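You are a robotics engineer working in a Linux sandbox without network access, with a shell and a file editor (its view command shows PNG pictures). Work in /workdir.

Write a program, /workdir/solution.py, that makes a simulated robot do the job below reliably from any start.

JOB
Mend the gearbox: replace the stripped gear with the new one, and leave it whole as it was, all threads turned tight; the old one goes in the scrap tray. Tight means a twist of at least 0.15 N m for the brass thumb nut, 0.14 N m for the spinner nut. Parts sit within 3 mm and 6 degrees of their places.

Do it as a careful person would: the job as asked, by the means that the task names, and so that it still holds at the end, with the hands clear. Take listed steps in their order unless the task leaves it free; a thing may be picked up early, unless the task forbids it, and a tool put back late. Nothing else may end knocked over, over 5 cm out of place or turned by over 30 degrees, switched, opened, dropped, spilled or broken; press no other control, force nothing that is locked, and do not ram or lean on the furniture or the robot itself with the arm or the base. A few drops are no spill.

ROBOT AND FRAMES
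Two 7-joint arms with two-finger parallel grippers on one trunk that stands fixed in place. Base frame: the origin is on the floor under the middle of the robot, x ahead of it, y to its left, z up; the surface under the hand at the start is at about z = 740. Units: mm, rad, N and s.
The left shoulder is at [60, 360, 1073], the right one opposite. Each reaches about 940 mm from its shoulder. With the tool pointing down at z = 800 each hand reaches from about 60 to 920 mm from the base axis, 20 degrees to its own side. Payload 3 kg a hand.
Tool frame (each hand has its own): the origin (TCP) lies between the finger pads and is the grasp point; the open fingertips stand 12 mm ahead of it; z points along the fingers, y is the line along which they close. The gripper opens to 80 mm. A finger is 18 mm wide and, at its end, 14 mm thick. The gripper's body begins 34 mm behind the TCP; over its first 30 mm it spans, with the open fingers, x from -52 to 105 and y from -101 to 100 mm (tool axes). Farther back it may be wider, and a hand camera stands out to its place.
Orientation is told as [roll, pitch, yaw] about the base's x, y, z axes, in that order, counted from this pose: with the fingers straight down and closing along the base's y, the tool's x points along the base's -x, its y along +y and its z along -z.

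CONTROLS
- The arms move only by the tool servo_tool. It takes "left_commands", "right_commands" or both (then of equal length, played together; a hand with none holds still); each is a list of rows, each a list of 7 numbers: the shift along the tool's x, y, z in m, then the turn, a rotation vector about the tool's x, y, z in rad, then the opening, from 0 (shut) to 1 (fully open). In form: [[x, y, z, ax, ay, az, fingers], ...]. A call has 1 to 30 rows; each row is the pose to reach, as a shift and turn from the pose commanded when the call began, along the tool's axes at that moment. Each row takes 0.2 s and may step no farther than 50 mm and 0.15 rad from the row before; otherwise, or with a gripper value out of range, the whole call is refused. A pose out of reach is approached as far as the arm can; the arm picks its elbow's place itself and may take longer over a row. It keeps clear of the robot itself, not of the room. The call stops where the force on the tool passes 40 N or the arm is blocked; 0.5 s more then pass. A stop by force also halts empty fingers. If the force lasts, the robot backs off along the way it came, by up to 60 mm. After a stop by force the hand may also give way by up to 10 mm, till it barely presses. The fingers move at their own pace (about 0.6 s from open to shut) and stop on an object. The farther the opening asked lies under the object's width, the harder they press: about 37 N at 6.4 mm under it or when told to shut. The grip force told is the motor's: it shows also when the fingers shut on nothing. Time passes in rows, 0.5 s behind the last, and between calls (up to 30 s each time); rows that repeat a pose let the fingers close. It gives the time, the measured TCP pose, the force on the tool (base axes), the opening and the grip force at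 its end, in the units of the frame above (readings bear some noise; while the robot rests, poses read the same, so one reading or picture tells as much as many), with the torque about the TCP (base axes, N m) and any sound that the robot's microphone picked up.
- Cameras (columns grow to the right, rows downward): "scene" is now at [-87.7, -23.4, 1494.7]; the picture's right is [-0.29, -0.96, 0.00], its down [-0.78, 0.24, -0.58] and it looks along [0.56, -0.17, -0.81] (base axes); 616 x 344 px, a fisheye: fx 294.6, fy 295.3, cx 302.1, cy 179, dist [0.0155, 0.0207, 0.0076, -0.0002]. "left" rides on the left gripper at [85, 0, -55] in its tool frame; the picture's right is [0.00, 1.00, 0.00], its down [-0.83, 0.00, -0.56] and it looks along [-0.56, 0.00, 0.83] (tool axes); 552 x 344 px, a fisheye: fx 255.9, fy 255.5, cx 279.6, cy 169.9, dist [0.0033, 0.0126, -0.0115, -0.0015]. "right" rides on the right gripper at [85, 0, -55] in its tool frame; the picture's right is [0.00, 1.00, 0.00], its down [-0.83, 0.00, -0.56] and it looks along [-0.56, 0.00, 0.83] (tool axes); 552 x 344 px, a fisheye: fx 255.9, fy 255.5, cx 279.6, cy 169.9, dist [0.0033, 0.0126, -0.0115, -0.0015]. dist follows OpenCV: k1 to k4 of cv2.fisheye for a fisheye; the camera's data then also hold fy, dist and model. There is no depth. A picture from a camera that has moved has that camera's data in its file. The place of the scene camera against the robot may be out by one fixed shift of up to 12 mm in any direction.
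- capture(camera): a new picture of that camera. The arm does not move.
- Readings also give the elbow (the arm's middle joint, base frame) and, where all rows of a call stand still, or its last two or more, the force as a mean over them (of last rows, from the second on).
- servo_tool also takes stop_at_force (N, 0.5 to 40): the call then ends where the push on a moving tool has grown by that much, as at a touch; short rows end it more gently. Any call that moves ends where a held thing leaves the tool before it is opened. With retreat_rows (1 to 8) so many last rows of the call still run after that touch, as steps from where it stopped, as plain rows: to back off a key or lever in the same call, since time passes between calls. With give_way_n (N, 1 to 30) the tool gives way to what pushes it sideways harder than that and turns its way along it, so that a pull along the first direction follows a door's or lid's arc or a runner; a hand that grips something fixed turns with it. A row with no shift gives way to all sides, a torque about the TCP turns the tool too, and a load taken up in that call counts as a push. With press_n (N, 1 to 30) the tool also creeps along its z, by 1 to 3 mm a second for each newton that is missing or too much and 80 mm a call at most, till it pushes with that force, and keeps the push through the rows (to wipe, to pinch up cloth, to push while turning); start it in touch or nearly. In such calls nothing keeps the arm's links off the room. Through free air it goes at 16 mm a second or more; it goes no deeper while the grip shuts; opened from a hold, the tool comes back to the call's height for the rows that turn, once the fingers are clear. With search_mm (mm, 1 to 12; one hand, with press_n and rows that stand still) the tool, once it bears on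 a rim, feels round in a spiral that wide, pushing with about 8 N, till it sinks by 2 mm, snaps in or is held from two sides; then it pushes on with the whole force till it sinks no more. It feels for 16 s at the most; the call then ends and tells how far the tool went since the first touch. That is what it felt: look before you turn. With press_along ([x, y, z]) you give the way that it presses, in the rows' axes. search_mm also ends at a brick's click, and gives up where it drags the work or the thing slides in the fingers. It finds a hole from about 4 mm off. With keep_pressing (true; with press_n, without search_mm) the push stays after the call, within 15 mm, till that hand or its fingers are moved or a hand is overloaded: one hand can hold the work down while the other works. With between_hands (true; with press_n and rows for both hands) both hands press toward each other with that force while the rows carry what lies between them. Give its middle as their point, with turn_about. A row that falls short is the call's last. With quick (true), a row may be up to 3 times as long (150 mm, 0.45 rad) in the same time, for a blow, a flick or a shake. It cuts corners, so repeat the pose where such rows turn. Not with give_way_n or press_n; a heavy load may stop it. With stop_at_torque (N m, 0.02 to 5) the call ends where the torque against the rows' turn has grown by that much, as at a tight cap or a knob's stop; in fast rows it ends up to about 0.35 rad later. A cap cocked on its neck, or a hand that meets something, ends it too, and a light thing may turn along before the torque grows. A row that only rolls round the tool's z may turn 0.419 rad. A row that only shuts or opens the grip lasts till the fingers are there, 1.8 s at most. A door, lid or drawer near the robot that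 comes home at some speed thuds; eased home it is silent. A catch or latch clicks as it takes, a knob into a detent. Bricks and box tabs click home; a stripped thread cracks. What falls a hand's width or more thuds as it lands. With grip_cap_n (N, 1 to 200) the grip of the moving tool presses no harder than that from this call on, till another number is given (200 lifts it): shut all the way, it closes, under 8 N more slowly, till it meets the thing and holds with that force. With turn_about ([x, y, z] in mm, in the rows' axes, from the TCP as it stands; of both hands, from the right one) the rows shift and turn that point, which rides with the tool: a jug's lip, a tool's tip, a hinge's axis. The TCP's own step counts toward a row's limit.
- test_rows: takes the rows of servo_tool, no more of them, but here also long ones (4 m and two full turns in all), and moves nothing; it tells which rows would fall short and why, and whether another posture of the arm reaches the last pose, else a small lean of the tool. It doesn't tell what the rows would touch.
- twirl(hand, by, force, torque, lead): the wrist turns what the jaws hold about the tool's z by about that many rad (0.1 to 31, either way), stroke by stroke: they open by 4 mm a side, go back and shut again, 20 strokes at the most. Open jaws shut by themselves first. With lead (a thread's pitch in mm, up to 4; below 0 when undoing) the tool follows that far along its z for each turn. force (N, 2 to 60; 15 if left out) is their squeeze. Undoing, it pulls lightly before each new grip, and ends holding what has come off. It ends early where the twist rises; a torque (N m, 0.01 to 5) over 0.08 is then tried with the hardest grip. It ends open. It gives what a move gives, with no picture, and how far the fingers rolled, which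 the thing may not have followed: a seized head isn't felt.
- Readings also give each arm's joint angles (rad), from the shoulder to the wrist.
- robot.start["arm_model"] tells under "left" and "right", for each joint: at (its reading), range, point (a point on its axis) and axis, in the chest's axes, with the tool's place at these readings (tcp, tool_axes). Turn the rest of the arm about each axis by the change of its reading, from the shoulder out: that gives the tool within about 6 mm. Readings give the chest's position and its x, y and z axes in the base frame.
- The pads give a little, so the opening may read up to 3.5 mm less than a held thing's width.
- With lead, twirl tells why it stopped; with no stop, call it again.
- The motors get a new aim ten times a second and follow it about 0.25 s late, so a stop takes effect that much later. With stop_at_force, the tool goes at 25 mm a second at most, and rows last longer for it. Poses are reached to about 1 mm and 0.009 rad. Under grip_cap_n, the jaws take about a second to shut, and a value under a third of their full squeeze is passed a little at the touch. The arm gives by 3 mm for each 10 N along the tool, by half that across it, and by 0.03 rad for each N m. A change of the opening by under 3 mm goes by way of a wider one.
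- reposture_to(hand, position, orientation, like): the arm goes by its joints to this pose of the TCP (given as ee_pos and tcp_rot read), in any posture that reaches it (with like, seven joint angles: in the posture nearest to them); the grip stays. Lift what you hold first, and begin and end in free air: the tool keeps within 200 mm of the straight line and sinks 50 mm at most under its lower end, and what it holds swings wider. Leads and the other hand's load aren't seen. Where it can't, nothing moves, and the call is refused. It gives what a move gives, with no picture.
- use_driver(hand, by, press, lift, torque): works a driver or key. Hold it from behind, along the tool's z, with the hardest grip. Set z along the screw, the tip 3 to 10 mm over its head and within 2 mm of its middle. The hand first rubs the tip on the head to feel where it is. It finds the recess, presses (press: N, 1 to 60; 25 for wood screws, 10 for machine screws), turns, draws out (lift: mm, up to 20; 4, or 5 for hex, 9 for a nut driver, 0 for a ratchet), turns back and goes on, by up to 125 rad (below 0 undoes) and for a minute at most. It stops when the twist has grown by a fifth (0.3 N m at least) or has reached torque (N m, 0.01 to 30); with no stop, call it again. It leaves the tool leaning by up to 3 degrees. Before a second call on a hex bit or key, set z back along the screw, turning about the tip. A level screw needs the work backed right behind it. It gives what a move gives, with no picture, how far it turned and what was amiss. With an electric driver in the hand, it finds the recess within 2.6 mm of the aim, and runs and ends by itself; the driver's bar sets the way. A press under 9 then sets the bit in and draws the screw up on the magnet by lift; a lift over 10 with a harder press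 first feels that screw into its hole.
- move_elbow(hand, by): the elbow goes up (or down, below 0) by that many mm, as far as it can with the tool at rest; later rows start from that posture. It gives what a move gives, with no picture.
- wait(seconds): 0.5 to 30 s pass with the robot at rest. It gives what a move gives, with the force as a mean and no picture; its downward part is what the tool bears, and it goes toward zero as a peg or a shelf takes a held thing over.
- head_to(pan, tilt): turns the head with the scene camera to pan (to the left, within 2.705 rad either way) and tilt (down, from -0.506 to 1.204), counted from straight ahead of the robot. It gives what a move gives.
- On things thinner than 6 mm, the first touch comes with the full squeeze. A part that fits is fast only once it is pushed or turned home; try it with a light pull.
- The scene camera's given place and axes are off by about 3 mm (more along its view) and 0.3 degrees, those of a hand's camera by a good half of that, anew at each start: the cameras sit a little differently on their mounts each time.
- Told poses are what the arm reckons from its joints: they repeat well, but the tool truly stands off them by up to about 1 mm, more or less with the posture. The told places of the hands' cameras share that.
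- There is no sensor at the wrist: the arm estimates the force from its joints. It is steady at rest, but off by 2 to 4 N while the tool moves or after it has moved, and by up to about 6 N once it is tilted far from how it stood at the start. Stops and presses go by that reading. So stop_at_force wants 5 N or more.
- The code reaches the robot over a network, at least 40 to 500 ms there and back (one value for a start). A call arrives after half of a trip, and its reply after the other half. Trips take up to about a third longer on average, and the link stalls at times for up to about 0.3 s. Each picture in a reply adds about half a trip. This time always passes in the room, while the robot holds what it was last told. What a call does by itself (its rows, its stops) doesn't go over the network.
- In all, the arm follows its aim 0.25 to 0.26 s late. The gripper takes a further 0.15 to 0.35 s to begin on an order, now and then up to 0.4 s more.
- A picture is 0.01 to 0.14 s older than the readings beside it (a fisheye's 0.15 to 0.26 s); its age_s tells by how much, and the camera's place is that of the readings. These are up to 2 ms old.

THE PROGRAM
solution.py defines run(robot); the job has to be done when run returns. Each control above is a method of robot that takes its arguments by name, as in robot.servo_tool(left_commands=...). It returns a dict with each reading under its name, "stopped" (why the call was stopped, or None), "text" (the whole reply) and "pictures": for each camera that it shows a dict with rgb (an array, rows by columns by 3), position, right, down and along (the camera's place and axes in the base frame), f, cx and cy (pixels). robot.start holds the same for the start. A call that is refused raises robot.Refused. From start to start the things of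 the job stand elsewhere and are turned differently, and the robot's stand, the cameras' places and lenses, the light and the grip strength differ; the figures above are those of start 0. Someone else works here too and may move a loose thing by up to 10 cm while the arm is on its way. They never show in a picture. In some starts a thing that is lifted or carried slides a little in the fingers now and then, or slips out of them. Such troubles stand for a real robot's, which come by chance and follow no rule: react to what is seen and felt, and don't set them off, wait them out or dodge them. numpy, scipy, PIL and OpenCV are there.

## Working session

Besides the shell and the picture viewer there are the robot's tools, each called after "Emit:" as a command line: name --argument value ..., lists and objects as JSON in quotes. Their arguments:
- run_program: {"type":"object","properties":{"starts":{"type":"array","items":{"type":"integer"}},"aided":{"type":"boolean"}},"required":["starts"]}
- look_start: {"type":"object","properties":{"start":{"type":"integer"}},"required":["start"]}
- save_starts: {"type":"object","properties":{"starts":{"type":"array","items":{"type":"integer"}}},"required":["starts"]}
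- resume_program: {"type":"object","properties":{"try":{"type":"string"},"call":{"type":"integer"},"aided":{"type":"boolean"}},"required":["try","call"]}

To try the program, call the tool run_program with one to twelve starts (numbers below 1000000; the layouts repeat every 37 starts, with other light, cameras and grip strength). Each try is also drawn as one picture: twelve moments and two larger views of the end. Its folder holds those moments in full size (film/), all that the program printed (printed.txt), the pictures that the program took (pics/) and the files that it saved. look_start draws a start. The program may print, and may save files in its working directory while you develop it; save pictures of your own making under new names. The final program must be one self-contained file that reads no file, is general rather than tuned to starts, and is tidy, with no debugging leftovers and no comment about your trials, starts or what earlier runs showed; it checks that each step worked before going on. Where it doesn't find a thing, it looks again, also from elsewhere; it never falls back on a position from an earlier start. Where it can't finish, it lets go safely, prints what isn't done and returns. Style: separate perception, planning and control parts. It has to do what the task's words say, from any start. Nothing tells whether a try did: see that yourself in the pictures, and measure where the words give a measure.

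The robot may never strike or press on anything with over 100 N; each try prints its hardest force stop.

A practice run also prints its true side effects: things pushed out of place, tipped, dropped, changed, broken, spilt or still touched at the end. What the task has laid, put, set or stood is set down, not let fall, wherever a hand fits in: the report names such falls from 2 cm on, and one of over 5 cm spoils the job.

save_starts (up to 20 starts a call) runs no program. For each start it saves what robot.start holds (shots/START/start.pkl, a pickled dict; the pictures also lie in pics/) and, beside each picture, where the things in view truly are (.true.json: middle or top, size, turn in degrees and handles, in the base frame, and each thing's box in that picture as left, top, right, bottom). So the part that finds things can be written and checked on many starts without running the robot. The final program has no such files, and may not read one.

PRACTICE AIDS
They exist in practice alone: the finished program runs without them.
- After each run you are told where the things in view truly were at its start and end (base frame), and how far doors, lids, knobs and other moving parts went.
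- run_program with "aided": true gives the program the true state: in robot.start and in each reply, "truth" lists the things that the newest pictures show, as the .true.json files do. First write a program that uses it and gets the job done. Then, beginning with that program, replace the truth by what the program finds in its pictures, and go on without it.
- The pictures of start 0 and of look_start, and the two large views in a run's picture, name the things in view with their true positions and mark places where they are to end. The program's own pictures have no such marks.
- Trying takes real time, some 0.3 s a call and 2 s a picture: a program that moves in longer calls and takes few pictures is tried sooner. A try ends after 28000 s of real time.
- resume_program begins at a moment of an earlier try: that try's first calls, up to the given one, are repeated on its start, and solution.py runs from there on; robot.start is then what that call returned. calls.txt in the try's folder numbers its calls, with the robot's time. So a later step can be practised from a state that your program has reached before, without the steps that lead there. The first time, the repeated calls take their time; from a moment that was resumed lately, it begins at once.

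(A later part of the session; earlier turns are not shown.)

```bash
cd /workdir && cat dev/p_head.py dev/p_perc.py
```

```text
"""Mend the gearbox: strip it down, swap the gear and build it up again.

The model describes the parts and the hand, perception finds things in the hand cameras'
pictures, planning picks hands, postures, paths and resting places, control moves the hands,
and the job ties the steps together. Lengths are in mm, angles in rad, places in the base frame.
"""
from collections import Counter
from contextlib import suppress
from dataclasses import dataclass, replace
from functools import lru_cache
from itertools import product

import cv2
import numpy as np
from scipy.ndimage import distance_transform_edt, gaussian_filter, map_coordinates, maximum_filter
from scipy.optimize import minimize
from scipy.spatial.transform import Rotation

# ----------------------------------------------------------------------------------------
# Model
# ----------------------------------------------------------------------------------------

TABLE = 740.0
UP = np.array([0.0, 0.0, 1.0])
QUARTER = np.pi / 2
TOOL_DOWN = np.diag([-1.0, 1.0, -1.0])
FULL_OPENING = 80.0
FINGERTIP = 12.0
FINGER_ROOM = 14.0
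EMPTY_GRIP = 6.2    # shut fingers read no more than this on the bare shaft


class Trouble(Exception):
    """A step has failed."""


class Lost(Trouble):
    """A thing cannot be found or got at."""


class Mishap(Trouble):
    """A step has failed in a way that a new attempt may put right."""


class Stopped(Mishap):
    """A move has ended short of its goal."""


class Missed(Mishap):
    """The fingers did not get hold of the part."""


class Slipped(Mishap):
    """The part has left the fingers and lies somewhere near the given thing."""

    def __init__(self, thing):
        super().__init__(f"the {thing.kind.name} has left the fingers")
        self.thing = thing


def heading(angle):
    return np.array([np.cos(angle), np.sin(angle)])


def wrap(angle, period=2 * np.pi):
    return (angle + period / 2) % period - period / 2


def at(xy, z):
    return np.array([xy[0], xy[1], z], float)


def distance(a, b):
    """Distance across the table."""
    return float(np.hypot(a[0] - b[0], a[1] - b[1]))


def spun(points, yaw):
    return Rotation.from_euler("z", yaw).apply(points)


def box(xs, ys, zs):
    return np.array(list(product(xs, ys, zs)), float)


def prism(outline, zs):
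    return np.array([(x, y, z) for x, y in outline for z in zs], float)


def drum(radius, zs, centre=(0, 0)):
    return prism(centre + radius * heading(np.arange(32) * np.pi / 16).T, zs)


def cone(*rings):
    return np.vstack([drum(radius, (z,)) for radius, z in rings])


def plate(length, width, corner, zs):
    x, y = length / 2 - corner, width / 2 - corner
    return np.vstack([drum(corner, zs, centre) for centre in product((-x, x), (-y, y))])


@dataclass(frozen=True, eq=False)
class Kind:
    """A kind of thing. Its own frame lies mid-underside, with x along its length."""
    name: str
    colour: str
    pieces: tuple           # convex solids, each a set of points
    level: float            # the height at which its outline shows best
    round: bool = False
    shown: int = None       # only so many pieces show its colour, the others mirror the ground
    marks: tuple = ()       # pale patches on it
    fittings: tuple = ()    # those of its pieces that may pass for brass
    holes: tuple = ()       # in its top: place along x, radius
    width: float = 0.0      # between the pads
    slack: float = 3.5      # by how much the opening may read less
    grip: float = 0.0       # height of the grip over its underside
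    leeway: float = 5.5     # how much higher that grip may be
    depth: float = 0.0      # how far ahead of the TCP that grip lies
    offset: float = 0.0     # how far along the tool's x its middle is held
    seat: float = 0.0       # height of its underside in the gearbox
    pitch: float = 0.0
    thread: float = 0.0     # length of thread engaged when it is home
    torque: float = 0.0
    leans: tuple = ()       # degrees about its y at which it can come to rest
    rolls: tuple = ()       # the same about its x
    lean: float = 0.0
    roll: float = 0.0
    astray: "Kind" = None   # the part that this is, while it lies toppled or askew

    @property
    def part(self):
        return self.astray or self

    @property
    def upright(self):
        return self.pieces is self.part.pieces

    @property
    def on_edge(self):
        return self.roll == QUARTER

    @property
    def height(self):
        return max(piece[:, 2].max() for piece in self.pieces)

    @property
    def radius(self):
        return max(np.hypot(piece[:, 0], piece[:, 1]).max() for piece in self.pieces)

    def toppled(self, degrees):
        """This kind fallen over towards its x. It is gripped across its widest ring."""
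        ring = max(self.pieces, key=lambda piece: piece[:, 0].max())
        turn = Rotation.from_euler("y", degrees, degrees=True)
        pieces = [turn.apply(piece - ring.mean(axis=0)) for piece in self.pieces]
        middle = -np.vstack(pieces)[:, 2].min()
        return replace(self, pieces=tuple(piece + middle * UP for piece in pieces), round=degrees == 180,
                       shown=self.shown if degrees < 60 else None, width=2 * self.radius,
                       grip=max(middle, 9), depth=7, lean=np.radians(degrees), astray=self)

    def rolled(self, degrees):
        """This kind turned about its length."""
        turn = Rotation.from_euler("x", degrees, degrees=True)
        pieces = [turn.apply(piece - self.height / 2 * UP) for piece in self.pieces]
        middle = -np.vstack(pieces)[:, 2].min()
        return replace(self, pieces=tuple(piece + middle * UP for piece in pieces),
                       roll=np.radians(degrees), astray=self)

    def askew(self):
        """This kind where it is not known to stand level. A flat part is then gripped as low as can be."""
        lower = 0 if self.part.round else 6
        return replace(self, grip=self.grip - lower, leeway=self.leeway + lower, astray=self.part)

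    def as_lump(self):
        """This kind as something to be gripped from any side, however wide it then is."""
        width = min(2 * self.radius, FULL_OPENING - FINGER_ROOM)
        return replace(self, round=True, width=width, slack=width - EMPTY_GRIP, lean=0.0)


STUD_OFFSET = 56.0
DECK = 807.0
SHAFT_TOP = 876.0
LEAFLET_SLOPE = 2.0
LEAFLET_HEIGHT = 270.0
BLADE = prism([(8, 3), (40, 15), (75, 12), (95, 6), (100, 0), (95, -5), (75, -7), (40, -7), (8, -3)], (4, 6))

NEW_GEAR = Kind("new gear", "grey", (drum(29, (0, 8)), drum(8, (8, 46))), level=6, round=True,
                width=16, grip=38, seat=808, leans=(119,))
OLD_GEAR = replace(NEW_GEAR, name="stripped gear", colour="tan")
GUARD = Kind("guard", "red", (plate(136, 36, 8, (0, 8)),), level=4,
             holes=((-STUD_OFFSET, 3), (0, 8.8), (STUD_OFFSET, 3)),
             width=36, grip=10.5, leeway=6.5, offset=44, seat=822, rolls=(90,))
NUT = Kind("thumb nut", "brass", (drum(11.5, (5, 14)), drum(7.6, (0, 5))), level=9.5, round=True,
           width=23, grip=15, seat=830, pitch=0.8, thread=5.2, torque=0.15, leans=(52, 90, 180))
NUTS = (replace(NUT, name="first thumb nut"), replace(NUT, name="second thumb nut"))
PROPELLER = Kind("propeller", "grey", (drum(9, (0, 10)), BLADE, spun(BLADE, np.pi)), level=5,
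                 holes=((0, 3.3),), width=18, grip=13, seat=854, rolls=(180,))
SPINNER = Kind("spinner nut", "grey", (cone((13, 15), (9.5, 23)), cone((9.5, 23), (3, 32)),
                                       drum(13.5, (4, 15)), drum(7, (0, 4))), level=20, round=True, shown=2,
               width=27, grip=14, seat=864, pitch=1.0, thread=6.4, torque=0.14, leans=(32, 90, 115))
TRAY = Kind("scrap tray", "red", (plate(150, 120, 12, (0, 4)),
                                  *(box((-68, 68), (s * 56, s * 60), (0, 28)) for s in (1, -1)),
                                  *(box((s * 71, s * 75), (-53, 53), (0, 28)) for s in (1, -1))), level=20)
BOARD = Kind("parts board", "tan", (box((-125, 125), (-85, 85), (0, 9)), drum(6, (0, 24), (95, 0)),
                                    *(box((-5, 35), (s * 32, s * 40), (0, 17)) for s in (1, -1))), level=6)
PLUG, PINION = box((-22, 22), (-48, -21), (0, 18)), drum(8, (60, 77), (35, 0))
STAND = Kind("gearbox", "blue",
             (box((-85, 85), (-50, 50), (0, 9)), box((-68, 68), (-21, 21), (0, DECK - TABLE)),
              drum(3, (60, SHAFT_TOP - TABLE)), PLUG, PINION,
              *(drum(radius, (60, top), (s * STUD_OFFSET, 0))
                for radius, top in ((7, 82), (2.5, 97)) for s in (1, -1))),
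             level=5, fittings=(PLUG, PINION),
             marks=(box((-45, 45), (31, 46), (9,)),
                    *(drum(5, (11,), xy) for xy in product((-73, 73), (-38, 38)))))

STRIP_ORDER = (SPINNER, PROPELLER, *NUTS, GUARD)
BUILD_ORDER = (NEW_GEAR, GUARD, *NUTS, PROPELLER, SPINNER)


@dataclass(frozen=True, eq=False)
class Thing:
    """Something of a known kind at a place."""
    kind: Kind
    pos: np.ndarray
    yaw: float = 0.0
    slope: float = 0.0      # by how much its x rises

    def to_base(self, points):
        return self.pos + Rotation.from_euler("yz", (-self.slope, self.yaw)).apply(points)

    @property
    def pieces(self):
        return [self.to_base(piece) for piece in self.kind.pieces]

    def passing_for(self, other):
        """Those of its pieces and patches that may be mistaken for the other thing."""
        colour = other.kind.colour
        if colour == self.kind.colour:
            return self.pieces
        if colour == "red":
            return []
        if colour == "brass" and self.kind.fittings:
            return [self.to_base(piece) for piece in self.kind.fittings]
        return ([piece for piece in self.pieces if piece[:, 2].max() > other.pos[2] + 3]
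                + [self.to_base(mark) for mark in self.kind.marks])

    def point(self, along, across=0.0, up=0.0):
        return self.to_base([along, across, up])

    def shifted(self, by):
        return replace(self, pos=self.pos + by)


def seated(part, stand):
    """The part at its place in the gearbox."""
    along = {NUTS[0]: STUD_OFFSET, NUTS[1]: -STUD_OFFSET}.get(part, 0)
    return Thing(part, at(stand.point(along), part.seat), stand.yaw)


@dataclass(frozen=True, eq=False)
class Pose:
    """A tool pose, with the angles that the robot tells, but not wrapped."""
    pos: np.ndarray
    yaw: float = 0.0
    pitch: float = 0.0
    roll: float = 0.0

    @property
    def angles(self):
        return np.array([self.yaw, self.pitch, self.roll])

    @property
    def leans(self):
        return bool(self.pitch or self.roll)

    @property
    def axes(self):
        return Rotation.from_euler("xyz", self.angles[::-1]).as_matrix() @ TOOL_DOWN

    def to_base(self, points):
        return self.pos + points @ self.axes.T

    def to_tool(self, points):
        return (points - self.pos) @ self.axes

    def shifted(self, by):
        return replace(self, pos=self.pos + by)

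    def turned(self, by):
        return replace(self, yaw=self.yaw + by)

    def at_height(self, z):
        return replace(self, pos=at(self.pos, z))

    def over(self, xy):
        return replace(self, pos=at(xy, self.pos[2]))

    def line_to(self, end, step=40.0):
        """Poses along a straight move, each within one row's reach of the one before."""
        shift, swing = end.pos - self.pos, end.angles - self.angles
        length, turn = np.linalg.norm(shift), np.abs(swing).sum()
        count = max(length / step, turn / 0.14)
        if not (self.leans or end.leans):
            count = min(count, max(length / 0.5, turn / 0.41))      # rows that only roll may turn farther
        shares = np.linspace(0, 1, max(1, int(np.ceil(count - 1e-6))) + 1)[1:-1]
        return [Pose(self.pos + s * shift, *(self.angles + s * swing)) for s in shares] + [end]


@dataclass(frozen=True)
class Load:
    """A part in the fingers, told by how it and the hand stood when it was lifted."""
    thing: Thing
    pose: Pose

    @property
    def kind(self):
        return self.thing.kind

    def pieces(self, pose):
        return [pose.to_base(self.pose.to_tool(piece)) for piece in self.thing.pieces]

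    def hang(self, pose):
        """How far it reaches down from the TCP."""
        return pose.pos[2] - np.vstack(self.pieces(pose))[:, 2].min()

    def yaw(self, pose):
        return self.thing.yaw + pose.yaw - self.pose.yaw


def finger_boxes(opening):
    """The fingers as ranges of x, y and z in the tool frame."""
    half = opening / 2
    return [((-10, 10), (s * half, s * (half + thickness)), zs) for s in (1, -1)
            for thickness, zs in ((15, (-5, 12)), (22, (-16, -5)), (29, (-34, -16)))]


BODY_BOXES = [((-22, 22), (-102, 102), (-44, -32)), ((-33, 33), (-102, 102), (-110, -42)),
              ((-42, 0), (-40, 40), (-46, -38)), ((-52, 0), (-40, 40), (-110, -45)),
              ((62, 75), (-25, 25), (-50, -38)), ((62, 94), (-25, 25), (-62, -49)),
              ((62, 107), (-25, 25), (-110, -62)), ((-55, 62), (-55, 55), (-150, -70)),
              ((-70, 70), (-70, 70), (-260, -150))]


# ----------------------------------------------------------------------------------------
# Perception
# ----------------------------------------------------------------------------------------

CAMERA_PLACE = np.array([85.0, 0.0, -55.0])
CAMERA_AXES = np.array([[0, 1, 0], [-0.8271, 0, -0.5621], [-0.5621, 0, 0.8271]])
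IMAGE_CIRCLE = 275.0
PALM_ROW = 120.0
GLARE = 238

# log(red / green) and log(blue / green), counted from the colour of the mat
COLOURS = {"mat": (0.0, 0.0), "blue": (-0.02, 0.2), "grey": (0.22, -0.08), "tan": (0.47, -0.47),
           "brass": (0.55, -1.1), "red": (1.05, -0.18)}
CLOSE_LIKENESS = 0.7
GOOD_LIKENESS = 0.58
FAIR_LIKENESS = 0.45
FAINT_LIKENESS = 0.25


def project(picture, rays):
    """Fisheye pixels of rays given in the camera's axes."""
    off_axis = np.maximum(np.hypot(rays[..., 0], rays[..., 1]), 1e-9)
    angle = np.arctan2(off_axis, rays[..., 2])
    bent = angle * np.polyval([*picture["dist"][::-1], 1], np.minimum(angle, 1.3) ** 2)
    return (rays[..., :2] * (bent / off_axis)[..., None] * [picture["f"], picture["fy"]]
            + [picture["cx"], picture["cy"]])


def log_colours(picture, blur):
    return np.log(gaussian_filter(picture["rgb"].astype(np.float32), (blur, blur, 0)) + 4)


def chroma(picture):
    logs = log_colours(picture, 0.9)
    return logs[..., [0, 2]] - logs[..., [1]]


def mat_colour(picture):
    """The commonest greenish colour, which serves as the camera's white balance."""
    colours = chroma(picture)[picture["rgb"].max(axis=2) > 50]
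    colours = colours[colours[:, 0] <= np.percentile(colours[:, 0], 25)]
    return np.median(colours, axis=0)


def mount_error(picture, opening):
    """How far the camera sits off its told place (tool axes), from the outline of the pads."""
    inner, outer = opening / 2, opening / 2 + 9.5
    edges = [((9, outer, -2.3), (9, outer, 7.7), (0, 1, 0)),
             ((9, inner + 2.5, 9.7), (9, outer - 1.5, 9.7), (0, 0, 1)),
< truncated 41 characters >ter, -4.3), (0, 1, 0)),
             ((-10.3, inner + 2, -4.3), (-10.3, outer - 2, -4.3), (-1, 0, 0))]
    points, outward = [], []
    for (start, end, out), mirror in product(edges, ((1, 1, 1), (1, -1, 1))):
        line = np.linspace(start, end, 8) * mirror - CAMERA_PLACE
        first, last, beside = project(picture, np.array(
            [line[0], line[-1], line[0] + 0.1 * np.multiply(out, mirror)]) @ CAMERA_AXES.T)
        normal = (last - first)[::-1] * (1, -1) / np.linalg.norm(last - first)
        points.extend(line)
        outward.extend([normal * np.sign(normal @ (beside - first))] * len(line))
    points, outward = np.array(points), np.array(outward)
    grey = gaussian_filter(picture["rgb"].mean(axis=2), 0.7)

    def contrast(errors, gap):
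        pixels = project(picture, (points - errors[..., None, :]) @ CAMERA_AXES.T)
        return [map_coordinates(grey, np.moveaxis(pixels + side * gap * outward, -1, 0)[::-1], order=1)
                for side in (1, -1)]

    grid = np.array(list(product(np.arange(-6, 6.1, 0.75), repeat=3)))
    bright, dark = np.sqrt(contrast(grid, 2.0))
    rough = grid[np.clip(bright - dark, -2, 2).mean(axis=1).argmax()]
    weights = 1 / np.maximum(np.subtract(*contrast(rough, 3.0)), 25)
    return minimize(lambda error: -np.subtract(*contrast(error, 1.0)) @ weights, rough, method="Nelder-Mead",
                    options={"initial_simplex": rough + np.vstack([np.zeros(3), 0.5 * np.eye(3)]),
                             "xatol": 0.02}).x


class Grid:
    """A square raster on the table, with rows along y and columns along x."""

    def __init__(self, centre, half, cell):
        self.cell, self.size = cell, 2 * int(np.ceil(half / cell)) + 1
        self.corner = np.array(centre[:2], float) - cell * (self.size // 2)

    def points(self, z):
        xs, ys = np.meshgrid(*(self.corner[:, None] + self.cell * np.arange(self.size)))
        return np.stack([xs, ys, np.full_like(xs, z)], axis=-1)

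    def cells(self, points):
        return (points[..., :2] - self.corner) / self.cell

    def blank(self):
        return np.zeros((self.size, self.size), np.uint8)

    def read(self, raster, points):
        cells = np.clip(np.round(self.cells(points)).astype(int), 0, self.size - 1)
        return raster[cells[..., 1], cells[..., 0]]

    def within(self, reach, centre):
        return np.linalg.norm(self.points(centre[2]) - centre, axis=-1) <= reach


BENCH = Grid((600, 0), 750, 3.0)


def fill_hull(mask, points):
    cv2.fillConvexPoly(mask, cv2.convexHull(np.round(points * 16).astype(np.int32)), 1, shift=4)
    return mask


def hull_of(mask):
    blank = np.zeros(mask.shape, np.uint8)
    return fill_hull(blank, np.argwhere(mask)[:, ::-1]) if mask.any() else blank


def patches(mask):
    """The connected parts of a mask of the bench that are larger than a hand."""
    count, labels, stats, _ = cv2.connectedComponentsWithStats(mask.astype(np.uint8))
    return [labels == i for i in range(1, count) if stats[i, cv2.CC_STAT_AREA] * BENCH.cell ** 2 > 120 ** 2]


def pieces_of(things):
    return [piece for thing in things for piece in thing.pieces]


def disc(radius):
    return cv2.getStructuringElement(cv2.MORPH_ELLIPSE, (2 * int(round(radius)) + 1,) * 2)


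def grown(mask, by):
    """A mask of the bench, grown by that many mm."""
    return cv2.dilate(mask.astype(np.uint8), disc(by / BENCH.cell)) > 0


class View:
    """A picture of a hand camera, sorted into colours; what the hand hides counts as unseen."""

    def __init__(self, picture, error, mat, hiding):
        self.picture = picture
        self.axes = np.array([picture["right"], picture["down"], picture["along"]])
        self.eye = picture["position"] + self.axes.T @ CAMERA_AXES @ error
        gaps = chroma(picture)[:, :, None] - mat - np.array(list(COLOURS.values()))
        self.colours = np.square(gaps).sum(axis=-1).argmin(axis=-1)
        rows, columns = np.indices(self.colours.shape) - np.reshape([picture["cy"], picture["cx"]], (2, 1, 1))
        self.seen = (np.hypot(rows, columns) < IMAGE_CIRCLE) & (rows < PALM_ROW) & ~self.covered_by(hiding)

    def pixels(self, points):
        return project(self.picture, (points - self.eye) @ self.axes.T)

    def silhouette(self, pieces):
        mask = np.zeros(self.colours.shape, np.uint8)
        for piece in pieces:
            fill_hull(mask, self.pixels(piece))
        return mask

    def covered_by(self, pieces):
        return cv2.dilate(self.silhouette(pieces), disc(5)) > 0

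    def confine(self, table):
        """Count whatever is seen beyond the table as unseen."""
        rims, _ = cv2.findContours(table.astype(np.uint8), cv2.RETR_EXTERNAL, cv2.CHAIN_APPROX_NONE)
        rim = self.pixels(prism(BENCH.corner + BENCH.cell * max(rims, key=len)[:, 0], (TABLE,)))
        self.seen &= cv2.fillPoly(np.zeros(self.seen.shape, np.uint8), [np.round(rim).astype(np.int32)], 1) > 0

    def showing(self, colour):
        return self.seen & (self.colours == list(COLOURS).index(colour))

    def flatten(self, image, grid, z):
        """The image laid onto the level plane at height z."""
        pixels = self.pixels(grid.points(z)).astype(np.float32)
        return cv2.remap(image.astype(np.float32), pixels[..., 0], pixels[..., 1], cv2.INTER_LINEAR)

    def pixel_size(self, thing):
        return float(max(np.linalg.norm(thing.pos - self.eye) / self.picture["f"], thing.kind.radius / 120))

    def evidence(self, guess, others):
        """1 where the guess's colour shows, -1 where not, 0 where glare or other things leave it open."""
        z = guess.pos[2] + guess.kind.level
        alike = [piece for other in others for piece in other.passing_for(guess)]
        hiding = [np.maximum(piece, (-np.inf, -np.inf, z))
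                  for piece in pieces_of(others) if piece[:, 2].max() > z]
        clear = self.seen & ~self.covered_by(hiding) & (self.picture["rgb"][..., 1] < GLARE)
        return np.where(self.showing(guess.kind.colour), ~self.covered_by(alike), -1 * clear)

    def sharpened(self, evidence):
        """The evidence with its borders put where the picture is half way between the two sides."""
        showing = (evidence > 0).astype(np.uint8)
        core, ground = cv2.erode(showing, disc(1)) > 0, cv2.dilate(showing, disc(4)) == 0
        if not core.any():
            return evidence
        image = gaussian_filter(self.picture["rgb"].astype(np.float32), (0.5, 0.5, 0))
        inner, outer = (image[tuple(distance_transform_edt(~side, return_indices=True)[1])]
                        for side in (core, ground))
        share = ((image - outer) * (inner - outer)).sum(axis=-1) / (np.square(inner - outer).sum(axis=-1) + 1)
        return np.where(core | ground | (evidence == 0), evidence, np.clip(2 * share - 1, -1, 1))

    def outline(self, thing, cell, border, in_perspective=True):
        """The thing's outline on its level, and the grid that it is drawn on."""
        z = thing.pos[2] + thing.kind.level
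        pieces = thing.pieces[:thing.kind.shown]
        if in_perspective:
            pieces = [self.eye + (piece - self.eye) * (z - self.eye[2]) / (piece[:, 2:] - self.eye[2])
                      for piece in pieces]
        grid = Grid(thing.pos, np.abs(np.vstack(pieces) - thing.pos)[:, :2].max() + border, cell)
        shape = grid.blank()
        for piece in pieces:
            fill_hull(shape, grid.cells(piece))
        return shape, grid

    def fit(self, evidence, guess, reach, turns, cell, softness, in_perspective=True, allowed=None):
        """The place and turn within reach at which the outline suits the evidence best."""
        grid = Grid(guess.pos, reach + 1.5 * guess.kind.radius + 6 * softness, cell)
        flat = self.flatten(evidence, grid, guess.pos[2] + guess.kind.level)
        flat = np.subtract(*(cv2.GaussianBlur(flat, (0, 0), k * softness / cell) for k in (1, 2.5)))
        places = grid.points(guess.pos[2])
        within = grid.within(reach, guess.pos) & (allowed is None or BENCH.read(allowed, places))
        if not within.any():
            return None
        fits = []
        for turn in (0,) if guess.kind.round else np.radians(turns):
            shape, _ = self.outline(replace(guess, yaw=guess.yaw + turn), cell, cell, in_perspective)
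            scores = cv2.filter2D(flat, -1, shape / shape.sum())[within]
            fits.append((scores.max(), Thing(guess.kind, places[within][scores.argmax()], guess.yaw + turn)))
        return best(fits)[1]

    def likeness(self, evidence, thing):
        """1 if the thing's colour fills its outline and is absent around it, 0 if nothing differs."""
        pixel = self.pixel_size(thing)
        shape, grid = self.outline(thing, pixel, 10 * pixel)
        flat = self.flatten(evidence, grid, thing.pos[2] + thing.kind.level)
        around = cv2.dilate(shape, disc(8)) > cv2.dilate(shape, disc(3))
        inside, outside = (part.mean() / max(np.abs(part).mean(), 0.6)
                           for part in (flat[cv2.erode(shape, disc(1)) > 0], flat[around]))
        return float(inside - outside) / 2 if (flat[shape > 0] > 0).mean() > 0.2 else 0.0

    def find(self, guess, reach, others=(), allowed=None):
        """The likeness and the best match for the guess's kind at its height within reach."""
        evidence = self.evidence(guess, others)
        cell = float(np.clip(guess.kind.radius / 15, 1, 4))
        thing = self.fit(evidence, guess, reach, range(-90, 90, 6), cell, 2 * cell + 2, False, allowed)
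        if thing is None:
            return 0.0, guess
        pixel = self.pixel_size(thing)
        thing = self.fit(evidence, thing, 8 + 6 * pixel, range(-8, 9, 2), pixel, 2.5 * pixel)
        thing = self.fit(evidence, thing, 3 * pixel, np.arange(-1.5, 1.6, 0.5), pixel / 2, 2.5 * pixel)
        return self.likeness(evidence, thing), thing

    def centred_on_holes(self, thing):
        """The thing moved so that the holes in its top lie on the dark spots seen there."""
        grid = Grid(thing.pos, max(abs(along) + radius for along, radius in thing.kind.holes) + 10, 0.2)
        places = grid.points(thing.pos[2])
        pattern = np.zeros(places.shape[:2], np.float32)
        for along, radius in thing.kind.holes:
            beyond = np.linalg.norm(places - thing.point(along), axis=-1) - radius
            hole, rim = (-2.5 < beyond) & (beyond < 0), (0 < beyond) & (beyond < 2.5)
            pattern += (rim / rim.sum() - hole / hole.sum()) / len(thing.kind.holes)
        light = self.flatten(log_colours(self.picture, 0.6)[..., 0], grid, thing.pos[2] + thing.kind.height)
        near = grid.within(6, thing.pos)
        scores = cv2.filter2D(light, -1, pattern)[near]
        return replace(thing, pos=places[near][scores.argmax()]) if scores.max() > 0.2 else thing

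    def on_bench(self, mask):
        return self.flatten(mask, BENCH, TABLE) > 0.5

    def paper(self, ignoring):
        """Where on the bench something bright and colourless is seen."""
        green = self.picture["rgb"][..., 1]
        bright = green > np.median(green[self.showing("mat")])
        return self.on_bench(self.showing("grey") & bright & ~self.covered_by(pieces_of(ignoring)))


class Camera:
    """A hand camera, calibrated on a picture of the bench that it took with open fingers."""

    def __init__(self, picture, opening):
        self.error, self.mat = mount_error(picture, opening), mat_colour(picture)

    def view(self, picture, hiding):
        return View(picture, self.error, self.mat, hiding)


def best(matches):
    return max(matches, key=lambda match: match[0])


def attitudes(views, guess, allowed, others):
    """For each attitude of the part, the score and the place that suit views from all round best."""
    part, cell = guess.kind, max(0.6, guess.kind.radius / 40)
    evidence = [view.sharpened(view.evidence(guess, others)) for view in views]

    def match(thing, reach, turns):
        grid = Grid(thing.pos, reach + part.radius + 1.3 * part.height, cell)
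        flats = [view.flatten(image, grid, thing.pos[2] + part.level) for view, image in zip(views, evidence)]
        places = grid.points(thing.pos[2])
        within = grid.within(reach, thing.pos) & BENCH.read(allowed, places)
        for turn in (0,) if thing.kind.round else np.radians(turns):
            turned = replace(thing, yaw=thing.yaw + turn)
            scores = sum(cv2.filter2D(flat, -1, view.outline(turned, cell, cell)[0].astype(np.float32))
                         for view, flat in zip(views, flats)) + np.where(within, 0, -np.inf)
            yield scores.max(), replace(turned, pos=places.reshape(-1, 3)[scores.argmax()])

    for kind in (part, *map(part.toppled, part.leans), *map(part.rolled, part.rolls)):
        _, thing = best(match(replace(guess, kind=kind), 30, range(0, 360, 15) if kind.lean else (-10, 0, 10)))
        yield best(match(thing, 6, range(-9, 10, 3)))


def freely_fitted(views, thing, others):
    """The score and the pose of a long part, which may lie at any height and slope."""
    evidence = [view.sharpened(view.evidence(thing, others)) for view in views]

    def moved(by):
        yaw, slope = by[3:] / thing.kind.radius
        return Thing(thing.kind, thing.pos + by[:3], thing.yaw + yaw, slope)

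    def misfit(by):
        pieces = moved(by).pieces
        return -sum(image[view.silhouette(pieces) > 0].sum() for view, image in zip(views, evidence))

    change = np.zeros(5)
    for size in (8, -4):
        result = minimize(misfit, change, method="Nelder-Mead", bounds=[(-12, 12)] * 4 + [(-35, 35)],
                          options={"initial_simplex": change + size * np.eye(6, 5), "xatol": 0.3, "fatol": 20})
        change = result.x
    return -result.fun, moved(change)


def recognise(views, guesses, others):
    """The likeness and the pose of the part near one of the guesses, each with where it may lie."""
    matches = map(best, zip(*(attitudes(views, guess, allowed, others) for guess, allowed in guesses)))
    _, thing = best((score, thing) if thing.kind.part.round else freely_fitted(views, thing, others)
                    for score, thing in matches)
    return np.mean(sorted(view.likeness(view.evidence(thing, others), thing) for view in views)[1:]), thing


def find_mat(views):
    """Where the bench is bare, small stains aside."""
    mat = np.any([view.on_bench(view.showing("mat")) for view in views], axis=0)
    mat = max(patches(mat), key=np.sum, default=mat).astype(np.uint8)
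    return cv2.morphologyEx(mat, cv2.MORPH_CLOSE, disc(4)) > 0


def find_leaflets(views, mat, ignoring):
    """Where large sheets of paper stand on the bench."""
    table, sheets = cv2.erode(hull_of(mat), disc(5)), BENCH.blank()
    paper = np.any([view.paper(ignoring) for view in views], axis=0) & ~mat
    for patch in patches(cv2.morphologyEx(table * paper, cv2.MORPH_OPEN, disc(2))):
        sheets |= hull_of(patch)
    return sheets > 0
```

```bash
cd /workdir && cat dev/p_plan.py
```

```text
# ----------------------------------------------------------------------------------------
# Planning
# ----------------------------------------------------------------------------------------

TRAVEL_HEIGHT = SHAFT_TOP + NEW_GEAR.grip + 14
CARRY_HEIGHT = TABLE + NEW_GEAR.height + 3
PORCH = 135.0
DRAG_OPENING = 4.0
BLADE_PITCH = -0.2
ARM_LENGTH = 712.0
UPRIGHT_REACH = 797.0
UPPER_ARM, FOREARM = 326.6, 392.8
WRIST_BACKBEND = 0.24
TILTS = np.radians([0, *(sign * tilt for tilt in (10, 14, 17, 20, 25, 30, 35) for sign in (-1, 1)), 45, 52, 56])
BOARD_SLOTS = {SPINNER: (-102, 0), NUTS[0]: (-104, 60), NUTS[1]: (-104, -60),
               PROPELLER: (-40, 0), GUARD: (17, 27)}


@dataclass(frozen=True)
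class Arm:
    """What an arm can reach. Its side is 1 for the left one and -1 for the right one."""
    side: int
    shoulder: tuple

    def azimuth(self, xy):
        return float(np.arctan2(xy[1] - self.shoulder[1], xy[0] - self.shoulder[0]))

    def yaw_range(self, xy, outward=3.2):
        """The yaws at a place that keep the last joint off its limits."""
        return sorted(self.azimuth(xy) + self.side * np.array([-outward, 1.5]))

    def nearest_yaw(self, xy, yaw, period=2 * np.pi):
        """Of the yaws that come to the same, the one that suits the wrist best."""
        middle = np.mean(self.yaw_range(xy))
        return float(middle + wrap(yaw - middle, period))

    def easy_yaw(self, thing):
        """The yaw that suits the wrist for looking at the thing or gripping it."""
        if thing.kind.round or not thing.kind.width:
            return self.azimuth(thing.pos)
        return self.nearest_yaw(thing.pos, thing.yaw, np.pi)

    def reaches(self, pose):
        """Leaning far towards the shoulder does not count, as it brings the wrist down."""
        along = pose.axes[:, 2]
        back = pose.pos - 207 * along - self.shoulder
        aside = back - (back @ along) * along
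        wrist = back - 88 * aside / np.linalg.norm(aside)
        span = np.linalg.norm(wrist)
        low, high = self.yaw_range(pose.pos, outward=2.4 if pose.pitch > 0.7 else 3.2)
        if span > ARM_LENGTH or not low <= pose.yaw <= high:
            return False
        bend = np.arccos((FOREARM ** 2 + span ** 2 - UPPER_ARM ** 2) / (2 * FOREARM * span))
        tool_outward = np.arctan2(along[:2] @ heading(self.azimuth(pose.pos)), -along[2])
        return tool_outward < np.arccos(-wrist[2] / span) - bend + WRIST_BACKBEND

    def drawn_in(self, pose, by):
        return pose.shifted(at(-by * heading(self.azimuth(pose.pos)), 0))

    def aloft(self, pose):
        """The pose at the height for travel, nearer the shoulder if the elbow would be straight there."""
        excess = 0.0 if pose.leans else max(0.0, distance(pose.pos, self.shoulder) - UPRIGHT_REACH)
        return self.drawn_in(pose.at_height(max(pose.pos[2], TRAVEL_HEIGHT)), excess)

    def turning_place(self, start, end):
        """Where the hand can turn from the one pose's attitude to the other's."""
        place = min(start.pos, end.pos, key=lambda pos: distance(pos, self.shoulder))[:2]
        if start.leans or end.leans:
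            free_reach = ARM_LENGTH - 100 * max(abs(start.pitch), abs(end.pitch)) ** 2
            return place - max(0.0, distance(place, self.shoulder) - free_reach) * heading(self.azimuth(place))
        return place

    def lookout(self, forward=0.0, outward=0.0):
        """A high pose from which the camera overlooks the bench."""
        return Pose(np.add(self.shoulder, (570 + forward, self.side * (outward - 140), 55)))

    def rest(self):
        """A pose out of the other arm's way, far enough out for the elbow to stay ahead of the shoulder."""
        return self.lookout(-10, 300).shifted(-115 * UP)


@dataclass(frozen=True)
class Hold:
    """A way to hold a part. To centre it, the hand grips it twice, crosswise."""
    arm: Arm
    pitch: float = 0.0
    centred: bool = False
    turn: float = 0.0       # from the part's x: none or half a turn

    @property
    def sweep(self):
        return -self.arm.side * QUARTER * self.centred

    def serves_as(self, other):
        return replace(self, centred=self.centred and other.centred, turn=other.turn) == other

    def righting(self, lean):
        """The hold for setting the part down with as much of its lean taken out as can be."""
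        pitch = np.clip(self.pitch - lean * np.cos(self.turn), min(TILTS), max(TILTS))
        return replace(self, pitch=float(pitch), centred=False)


def ways_to_hold(kind, arms):
    turns = () if kind.on_edge else (0.0,) if kind.round else (0.0, np.pi)
    return [Hold(arm, pitch, turn=turn) for pitch, turn, arm in product(TILTS, turns, arms)]


def shell(ranges):
    """Points on the surface of a box."""
    points = box(*(np.linspace(low, high, int(abs(high - low) / 8) + 2) for low, high in ranges))
    return points[((points == points.min(axis=0)) | (points == points.max(axis=0))).any(axis=1)]


@lru_cache
def hand_points(opening):
    return np.vstack([shell(ranges) for ranges in finger_boxes(opening) + BODY_BOXES])


def footprint(thing):
    mask = BENCH.blank()
    for piece in thing.pieces:
        fill_hull(mask, BENCH.cells(piece))
    return mask


class Terrain:
    """The heights of all that stands on the bench; the leaflets lean back from their foot."""

    def __init__(self, things, leaflets):
        depth = np.maximum.accumulate(leaflets, axis=1).cumsum(axis=1) * BENCH.cell
        self.heights = TABLE + np.minimum(LEAFLET_SLOPE * depth, LEAFLET_HEIGHT)
        for piece in pieces_of(things):
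            top = fill_hull(BENCH.blank(), BENCH.cells(piece)) * piece[:, 2].max()
            self.heights = np.maximum(self.heights, top)
        self.padded = maximum_filter(self.heights, 3)

    def settled(self, thing, spread=0.7):
        """The thing at the height of what lies under its foot."""
        foot = thing.pos + spread * (thing.pieces[0] - thing.pos)
        support = self.heights[fill_hull(BENCH.blank(), BENCH.cells(foot)) > 0].max(initial=TABLE)
        return replace(thing, pos=at(thing.pos, support), slope=0.0)

    def is_level_under(self, thing):
        return np.ptp(self.heights[grown(footprint(thing), 5)]) < 2

    def climbs(self, way):
        """The highest step that each spot of a thing meets as it slides along the way."""
        foot = BENCH.points(TABLE)[footprint(way[0]) > 0]
        tracks = np.array([foot + step.pos - way[0].pos for step in way])
        lowest_so_far = np.minimum.accumulate(BENCH.read(self.padded, tracks))
        return (BENCH.read(self.heights, tracks[1:]) - lowest_so_far[:-1]).max(axis=0)

    def ledges(self, thing):
        """The thing at each height near it on which it may be resting, with where there is room for it."""
        if not thing.kind.round:        # a long part can lean on anything
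            heights = np.unique(np.maximum(thing.pos[2] + np.arange(-28, 29, 7), TABLE))
            yield from ((replace(thing, pos=at(thing.pos, z)), BENCH.blank() == 0) for z in heights)
            return
        levels = np.unique(self.heights[BENCH.within(thing.kind.radius + 10, thing.pos)])
        solid = cv2.morphologyEx(self.heights, cv2.MORPH_OPEN, disc(2))     # all but pins and thin walls
        for z in levels[(np.diff(levels, prepend=0) > 2.5) & (np.abs(levels - thing.pos[2]) < 30)]:
            borne = grown(np.abs(self.heights - z) < 3, 0.6 * thing.kind.radius)
            yield replace(thing, pos=at(thing.pos, z)), borne & ~grown(solid > z + 3, 0.35 * thing.kind.width)

    def hides(self, thing, eye):
        line = np.linspace(thing.point(0, up=thing.kind.height), eye, 60)[6:]
        return (BENCH.read(self.heights, line) > line[:, 2]).any()

    def lowest(self, pose, opening, margin=0.0):
        """The lowest TCP height at which the hand, so placed and turned, is still clear."""
        points = hand_points(opening) @ pose.axes.T
        places = [pose.pos + at(margin * heading(k * QUARTER), 0) for k in range(4 if margin else 1)]
        return max((BENCH.read(self.padded, place + points) - points[:, 2]).max() for place in places)


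def grip_pose(thing, yaw, pitch=0.0):
    pose = Pose(thing.point(thing.kind.offset * np.cos(yaw - thing.yaw), up=thing.kind.grip), yaw, pitch)
    return pose.shifted(-thing.kind.depth * pose.axes[:, 2])


def plan_grip(hold, thing, terrain):
    """The pose with the most room for gripping or setting down the thing in this way, or None."""
    arm = hold.arm
    if thing.kind.round:
        yaws = arm.easy_yaw(thing) + np.radians(sorted(range(-180, 181, 10), key=abs))
    else:
        yaws = [arm.nearest_yaw(thing.pos, thing.yaw + hold.turn)]

    def raise_needed(pose, margin):
        return 1 - pose.pos[2] + max(terrain.lowest(pose.turned(turn), thing.kind.width + FINGER_ROOM, margin)
                                     for turn in np.linspace(0, hold.sweep, 7 if hold.sweep else 1))

    poses = [grip_pose(thing, yaw, hold.pitch) for yaw in yaws]
    poses = [pose for pose in poses if arm.reaches(pose) and arm.reaches(pose.turned(hold.sweep))
             and raise_needed(pose, 0) < thing.kind.leeway]
    for allowed, margin, pose in product((1.5, thing.kind.leeway), (12, 6, 0), poses):
        higher = raise_needed(pose, margin)
        if higher < allowed:
            return pose.shifted(max(higher, 0) * UP)
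    return None


def plan_hold(holds, thing, terrain):
    """The first of the holds that can be had, or None; for a toppled thing, the one that rights it most."""
    holds = sorted(holds, key=lambda hold: -round(abs(hold.righting(thing.kind.lean).pitch - hold.pitch), 3))
    return next((hold for hold in holds if plan_grip(hold, thing, terrain)), None)


def plan_pick(arms, wanted, thing, terrain):
    """How to regard the thing and a hold for picking it up, best one of the wanted holds; or None."""
    for kind in [thing.kind] + [thing.kind.as_lump()] * bool(thing.kind.lean):
        option = replace(thing, kind=kind)
        hold = plan_hold(wanted * kind.upright + ways_to_hold(kind, arms), option, terrain)
        if hold:
            return option, hold
    return None


def drag_ways(thing, stand, terrain):
    """Ways to slide the thing without lifting it, the smoothest first, each with the spot to press on."""
    if distance(thing.pos, stand.pos) < 8:      # it hangs on the shaft, so it can only swing round
        turns = np.linspace(0, wrap(stand.yaw + QUARTER - thing.yaw, np.pi), 8)
        yield from product([[replace(thing, yaw=thing.yaw + turn) for turn in turns]], (44, -44))
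    elif thing.pos[2] < TABLE + 20:
        spots = np.array([0] if thing.kind.round else [0, 0.85, -0.85]) * thing.kind.radius
        angles = [*np.radians((180, 135, 225, 90, 270, 45, 315, 0)), thing.yaw, thing.yaw + np.pi]
        ways = [[thing.shifted(at(part * heading(angle), 0)) for part in np.linspace(0, length, 14)]
                for length, angle in product((40, 70, 100, 130, 160), angles)]
        ways.sort(key=lambda way: ((terrain.climbs(way) > 2).sum(), not terrain.is_level_under(way[-1])))
        for way in ways:
            if terrain.climbs(way).max() < 10:
                yield from product([way[:-1] + [terrain.settled(way[-1])]], spots)


def plan_drag(arms, thing, stand, table, terrain):
    """An arm, the poses in which it slides the thing to where it can be gripped, and the result; or None.

    What stands on edge falls flat on the way.
    """
    near_edge, kind = grown(~table, 40), thing.kind.part if thing.kind.on_edge else thing.kind
    holds = [hold for hold in ways_to_hold(kind, arms) if not hold.pitch or kind.lean]
    for way, spot in drag_ways(thing, stand, terrain):
        result = replace(way[-1], kind=kind)
        if BENCH.read(near_edge, result.pos) or not plan_hold(holds, result, terrain):
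            continue
        for pitch, arm, yaw in product(TILTS, arms, np.radians(range(0, 360, 15))):
            attitude = Pose(np.zeros(3), arm.nearest_yaw(thing.pos, yaw), pitch)
            tips = [step.point(spot, up=thing.kind.height + 9 * abs(np.sin(pitch))) for step in way]
            poses = [attitude.shifted(tip - FINGERTIP * attitude.axes[:, 2]) for tip in tips]
            if all(arm.reaches(pose) and terrain.lowest(pose, DRAG_OPENING) < pose.pos[2] + 1
                   for pose in poses):
                return arm, poses, result
    return None


def plan_carry(arm, load, start, goal, stand, terrain):
    """Poses that take the load to above the goal, low enough that a slip does no harm.

    The gearbox is left and approached from the front, the shortest way across it.
    """
    pivot = stand.point(0, PORCH)
    if (min(distance(start.pos, stand.pos), distance(goal.pos, stand.pos)) > PORCH - 5
            or distance(pivot, arm.shoulder) > ARM_LENGTH):
        pivot = arm.turning_place(start, goal)
    path = [start]
    for corner in (start.over(pivot), goal.over(pivot), goal):
        path += path[-1].line_to(corner.at_height(start.pos[2]), step=30)
    corners = np.vstack(load.kind.pieces)
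    bulk = load.thing.pos + spun(shell(zip(corners.min(axis=0), corners.max(axis=0))), load.thing.yaw)
    points = np.vstack([hand_points(load.kind.width), load.pose.to_tool(bulk)])
    floor = np.maximum(maximum_filter(terrain.heights, footprint=disc(5)) + 8, CARRY_HEIGHT)
    needs = []
    for pose in path:
        placed = pose.to_base(points)
        needs.append(pose.pos[2] + (BENCH.read(floor, placed) - placed[:, 2]).max())
    heights = maximum_filter(needs, 3)
    first = start.at_height(max(heights[0], start.pos[2]))
    return [first, first] + [pose.at_height(z) for pose, z in zip(path[1:], heights[1:])]


def plan_slot(hold, part, board, terrain):
    """The part as it will lie on the parts board, or None. The board's free end faces the robot."""
    board = replace(board, yaw=wrap(board.yaw, np.pi))
    place = board.point(*BOARD_SLOTS[part])
    slot = Thing(part, place, hold.arm.nearest_yaw(place, board.yaw + QUARTER, np.pi))
    slot = Terrain([board], BENCH.blank()).settled(slot)
    is_free = terrain.settled(slot, spread=1.2).pos[2] <= slot.pos[2]
    return slot if is_free and plan_grip(hold, slot, terrain) else None


def plan_tray_place(hold, part, tray, terrain):
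    """The part as it will stand in the tray when held in this way, or None."""
    for along, across in product((0, -26, 26), (0, -13, 13)):
        thing = Thing(part, tray.point(along, across, up=4))
        if plan_grip(hold, thing, terrain):
            return thing
    return None


def in_tray(thing, tray):
    along, across, _ = np.abs(spun(thing.pos - tray.pos, -tray.yaw))
    return along < 48 and across < 33


def free_room(part, places, yaw, mat, terrain):
    """How much bare mat would be left around the part at each of the places."""
    room = distance_transform_edt(mat & (terrain.heights <= TABLE), BENCH.cell)
    half_width = np.vstack(part.pieces)[:, 1].max()
    spine = spun(np.outer(np.linspace(-1, 1, 9), (part.radius - half_width, 0, 0)), yaw)
    return BENCH.read(room, places[..., None, :] + spine).min(axis=-1) - half_width


def plan_free_place(part, holds, near, mat, terrain):
    """The part as it will stand on the bare mat at a place that suits all the holds."""
    places, options = BENCH.points(TABLE)[::5, ::5], []
    elbow_room = distance_transform_edt(hull_of(mat) & (terrain.heights < DECK), BENCH.cell)[::5, ::5]
    for yaw in [0.0] if part.round else np.radians(range(-90, 270, 45)):
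        room = free_room(part, places, yaw, mat, terrain)
        costs = (np.linalg.norm(places - at(near, TABLE), axis=-1)
                 - 6 * np.minimum(room, 50) - 4 * np.minimum(elbow_room, 130))
        options += zip(costs[room > 12], (Thing(part, place, yaw) for place in places[room > 12]))
    for _, thing in sorted(options, key=lambda option: option[0]):
        if all(distance(thing.pos, hold.arm.shoulder) < ARM_LENGTH + 50 and plan_grip(hold, thing, terrain)
               for hold in holds):
            return thing
    raise Trouble(f"there is no free place for the {part.name}")


def plan_turnover(arm):
    """Where the arm shows the propeller, the other hand's way to a blade, and its pose after the turn."""
    side = arm.side
    showing = Pose(np.add(arm.shoulder, (560, -300 * side, -155)), -side * QUARTER)
    tip = showing.pos + (0, -80 * side, PROPELLER.level - PROPELLER.grip)
    blade = Pose(tip, 0, BLADE_PITCH, side * QUARTER)
    ready = blade.shifted((0, -70 * side, 0))
    approach = [ready.shifted((-60, -100 * side, 120)), ready, blade]
    return showing, approach, replace(blade, pitch=BLADE_PITCH + np.pi)


def plan_look(arm, pose, terrain):
    """The nearest upright pose that the arm reaches and that is clear of the terrain."""
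    pose = Pose(pose.pos, pose.yaw)
    for _ in range(60):
        pose = replace(pose, yaw=float(np.clip(pose.yaw, *arm.yaw_range(pose.pos))))
        raised = pose.at_height(max(pose.pos[2], terrain.lowest(pose, FULL_OPENING, 12) + 15))
        if arm.reaches(raised):
            return raised
        pose = arm.drawn_in(pose, 10)
    return arm.lookout()


def viewpoints(arm, thing, terrain):
    """Poses to look for the thing from, each with how far from its last place to search."""
    above = Pose(at(thing.pos, TRAVEL_HEIGHT), arm.easy_yaw(thing))
    yield plan_look(arm, above, terrain), 130
    crosswise = above.turned(arm.side * (QUARTER if arm.side * above.yaw < -0.8 else -QUARTER))
    yield plan_look(arm, crosswise, terrain), 130
    for k, turn in product(range(4), (0, -arm.side * np.pi)):
        around = above.shifted(at(140 * heading(k * QUARTER), 50))
        yield plan_look(arm, replace(around, yaw=arm.azimuth(around.pos) + turn), terrain), 300
    yield arm.lookout(), 600


def slant_viewpoints(arm, thing, terrain):
    """Poses close to the thing that show it slantwise from three sides."""
    height = min(2 * thing.kind.radius + 45, 130)
    poses = [plan_look(arm, Pose(thing.pos + at((47 - 0.85 * height) * heading(yaw), height), yaw), terrain)
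             for yaw in arm.azimuth(thing.pos) + arm.side * np.array([1.2, -0.9, -3.0, 0.15, -1.95])]
    return sorted(poses, key=lambda pose: terrain.hides(thing, pose.to_base(CAMERA_PLACE)))[:3]
```

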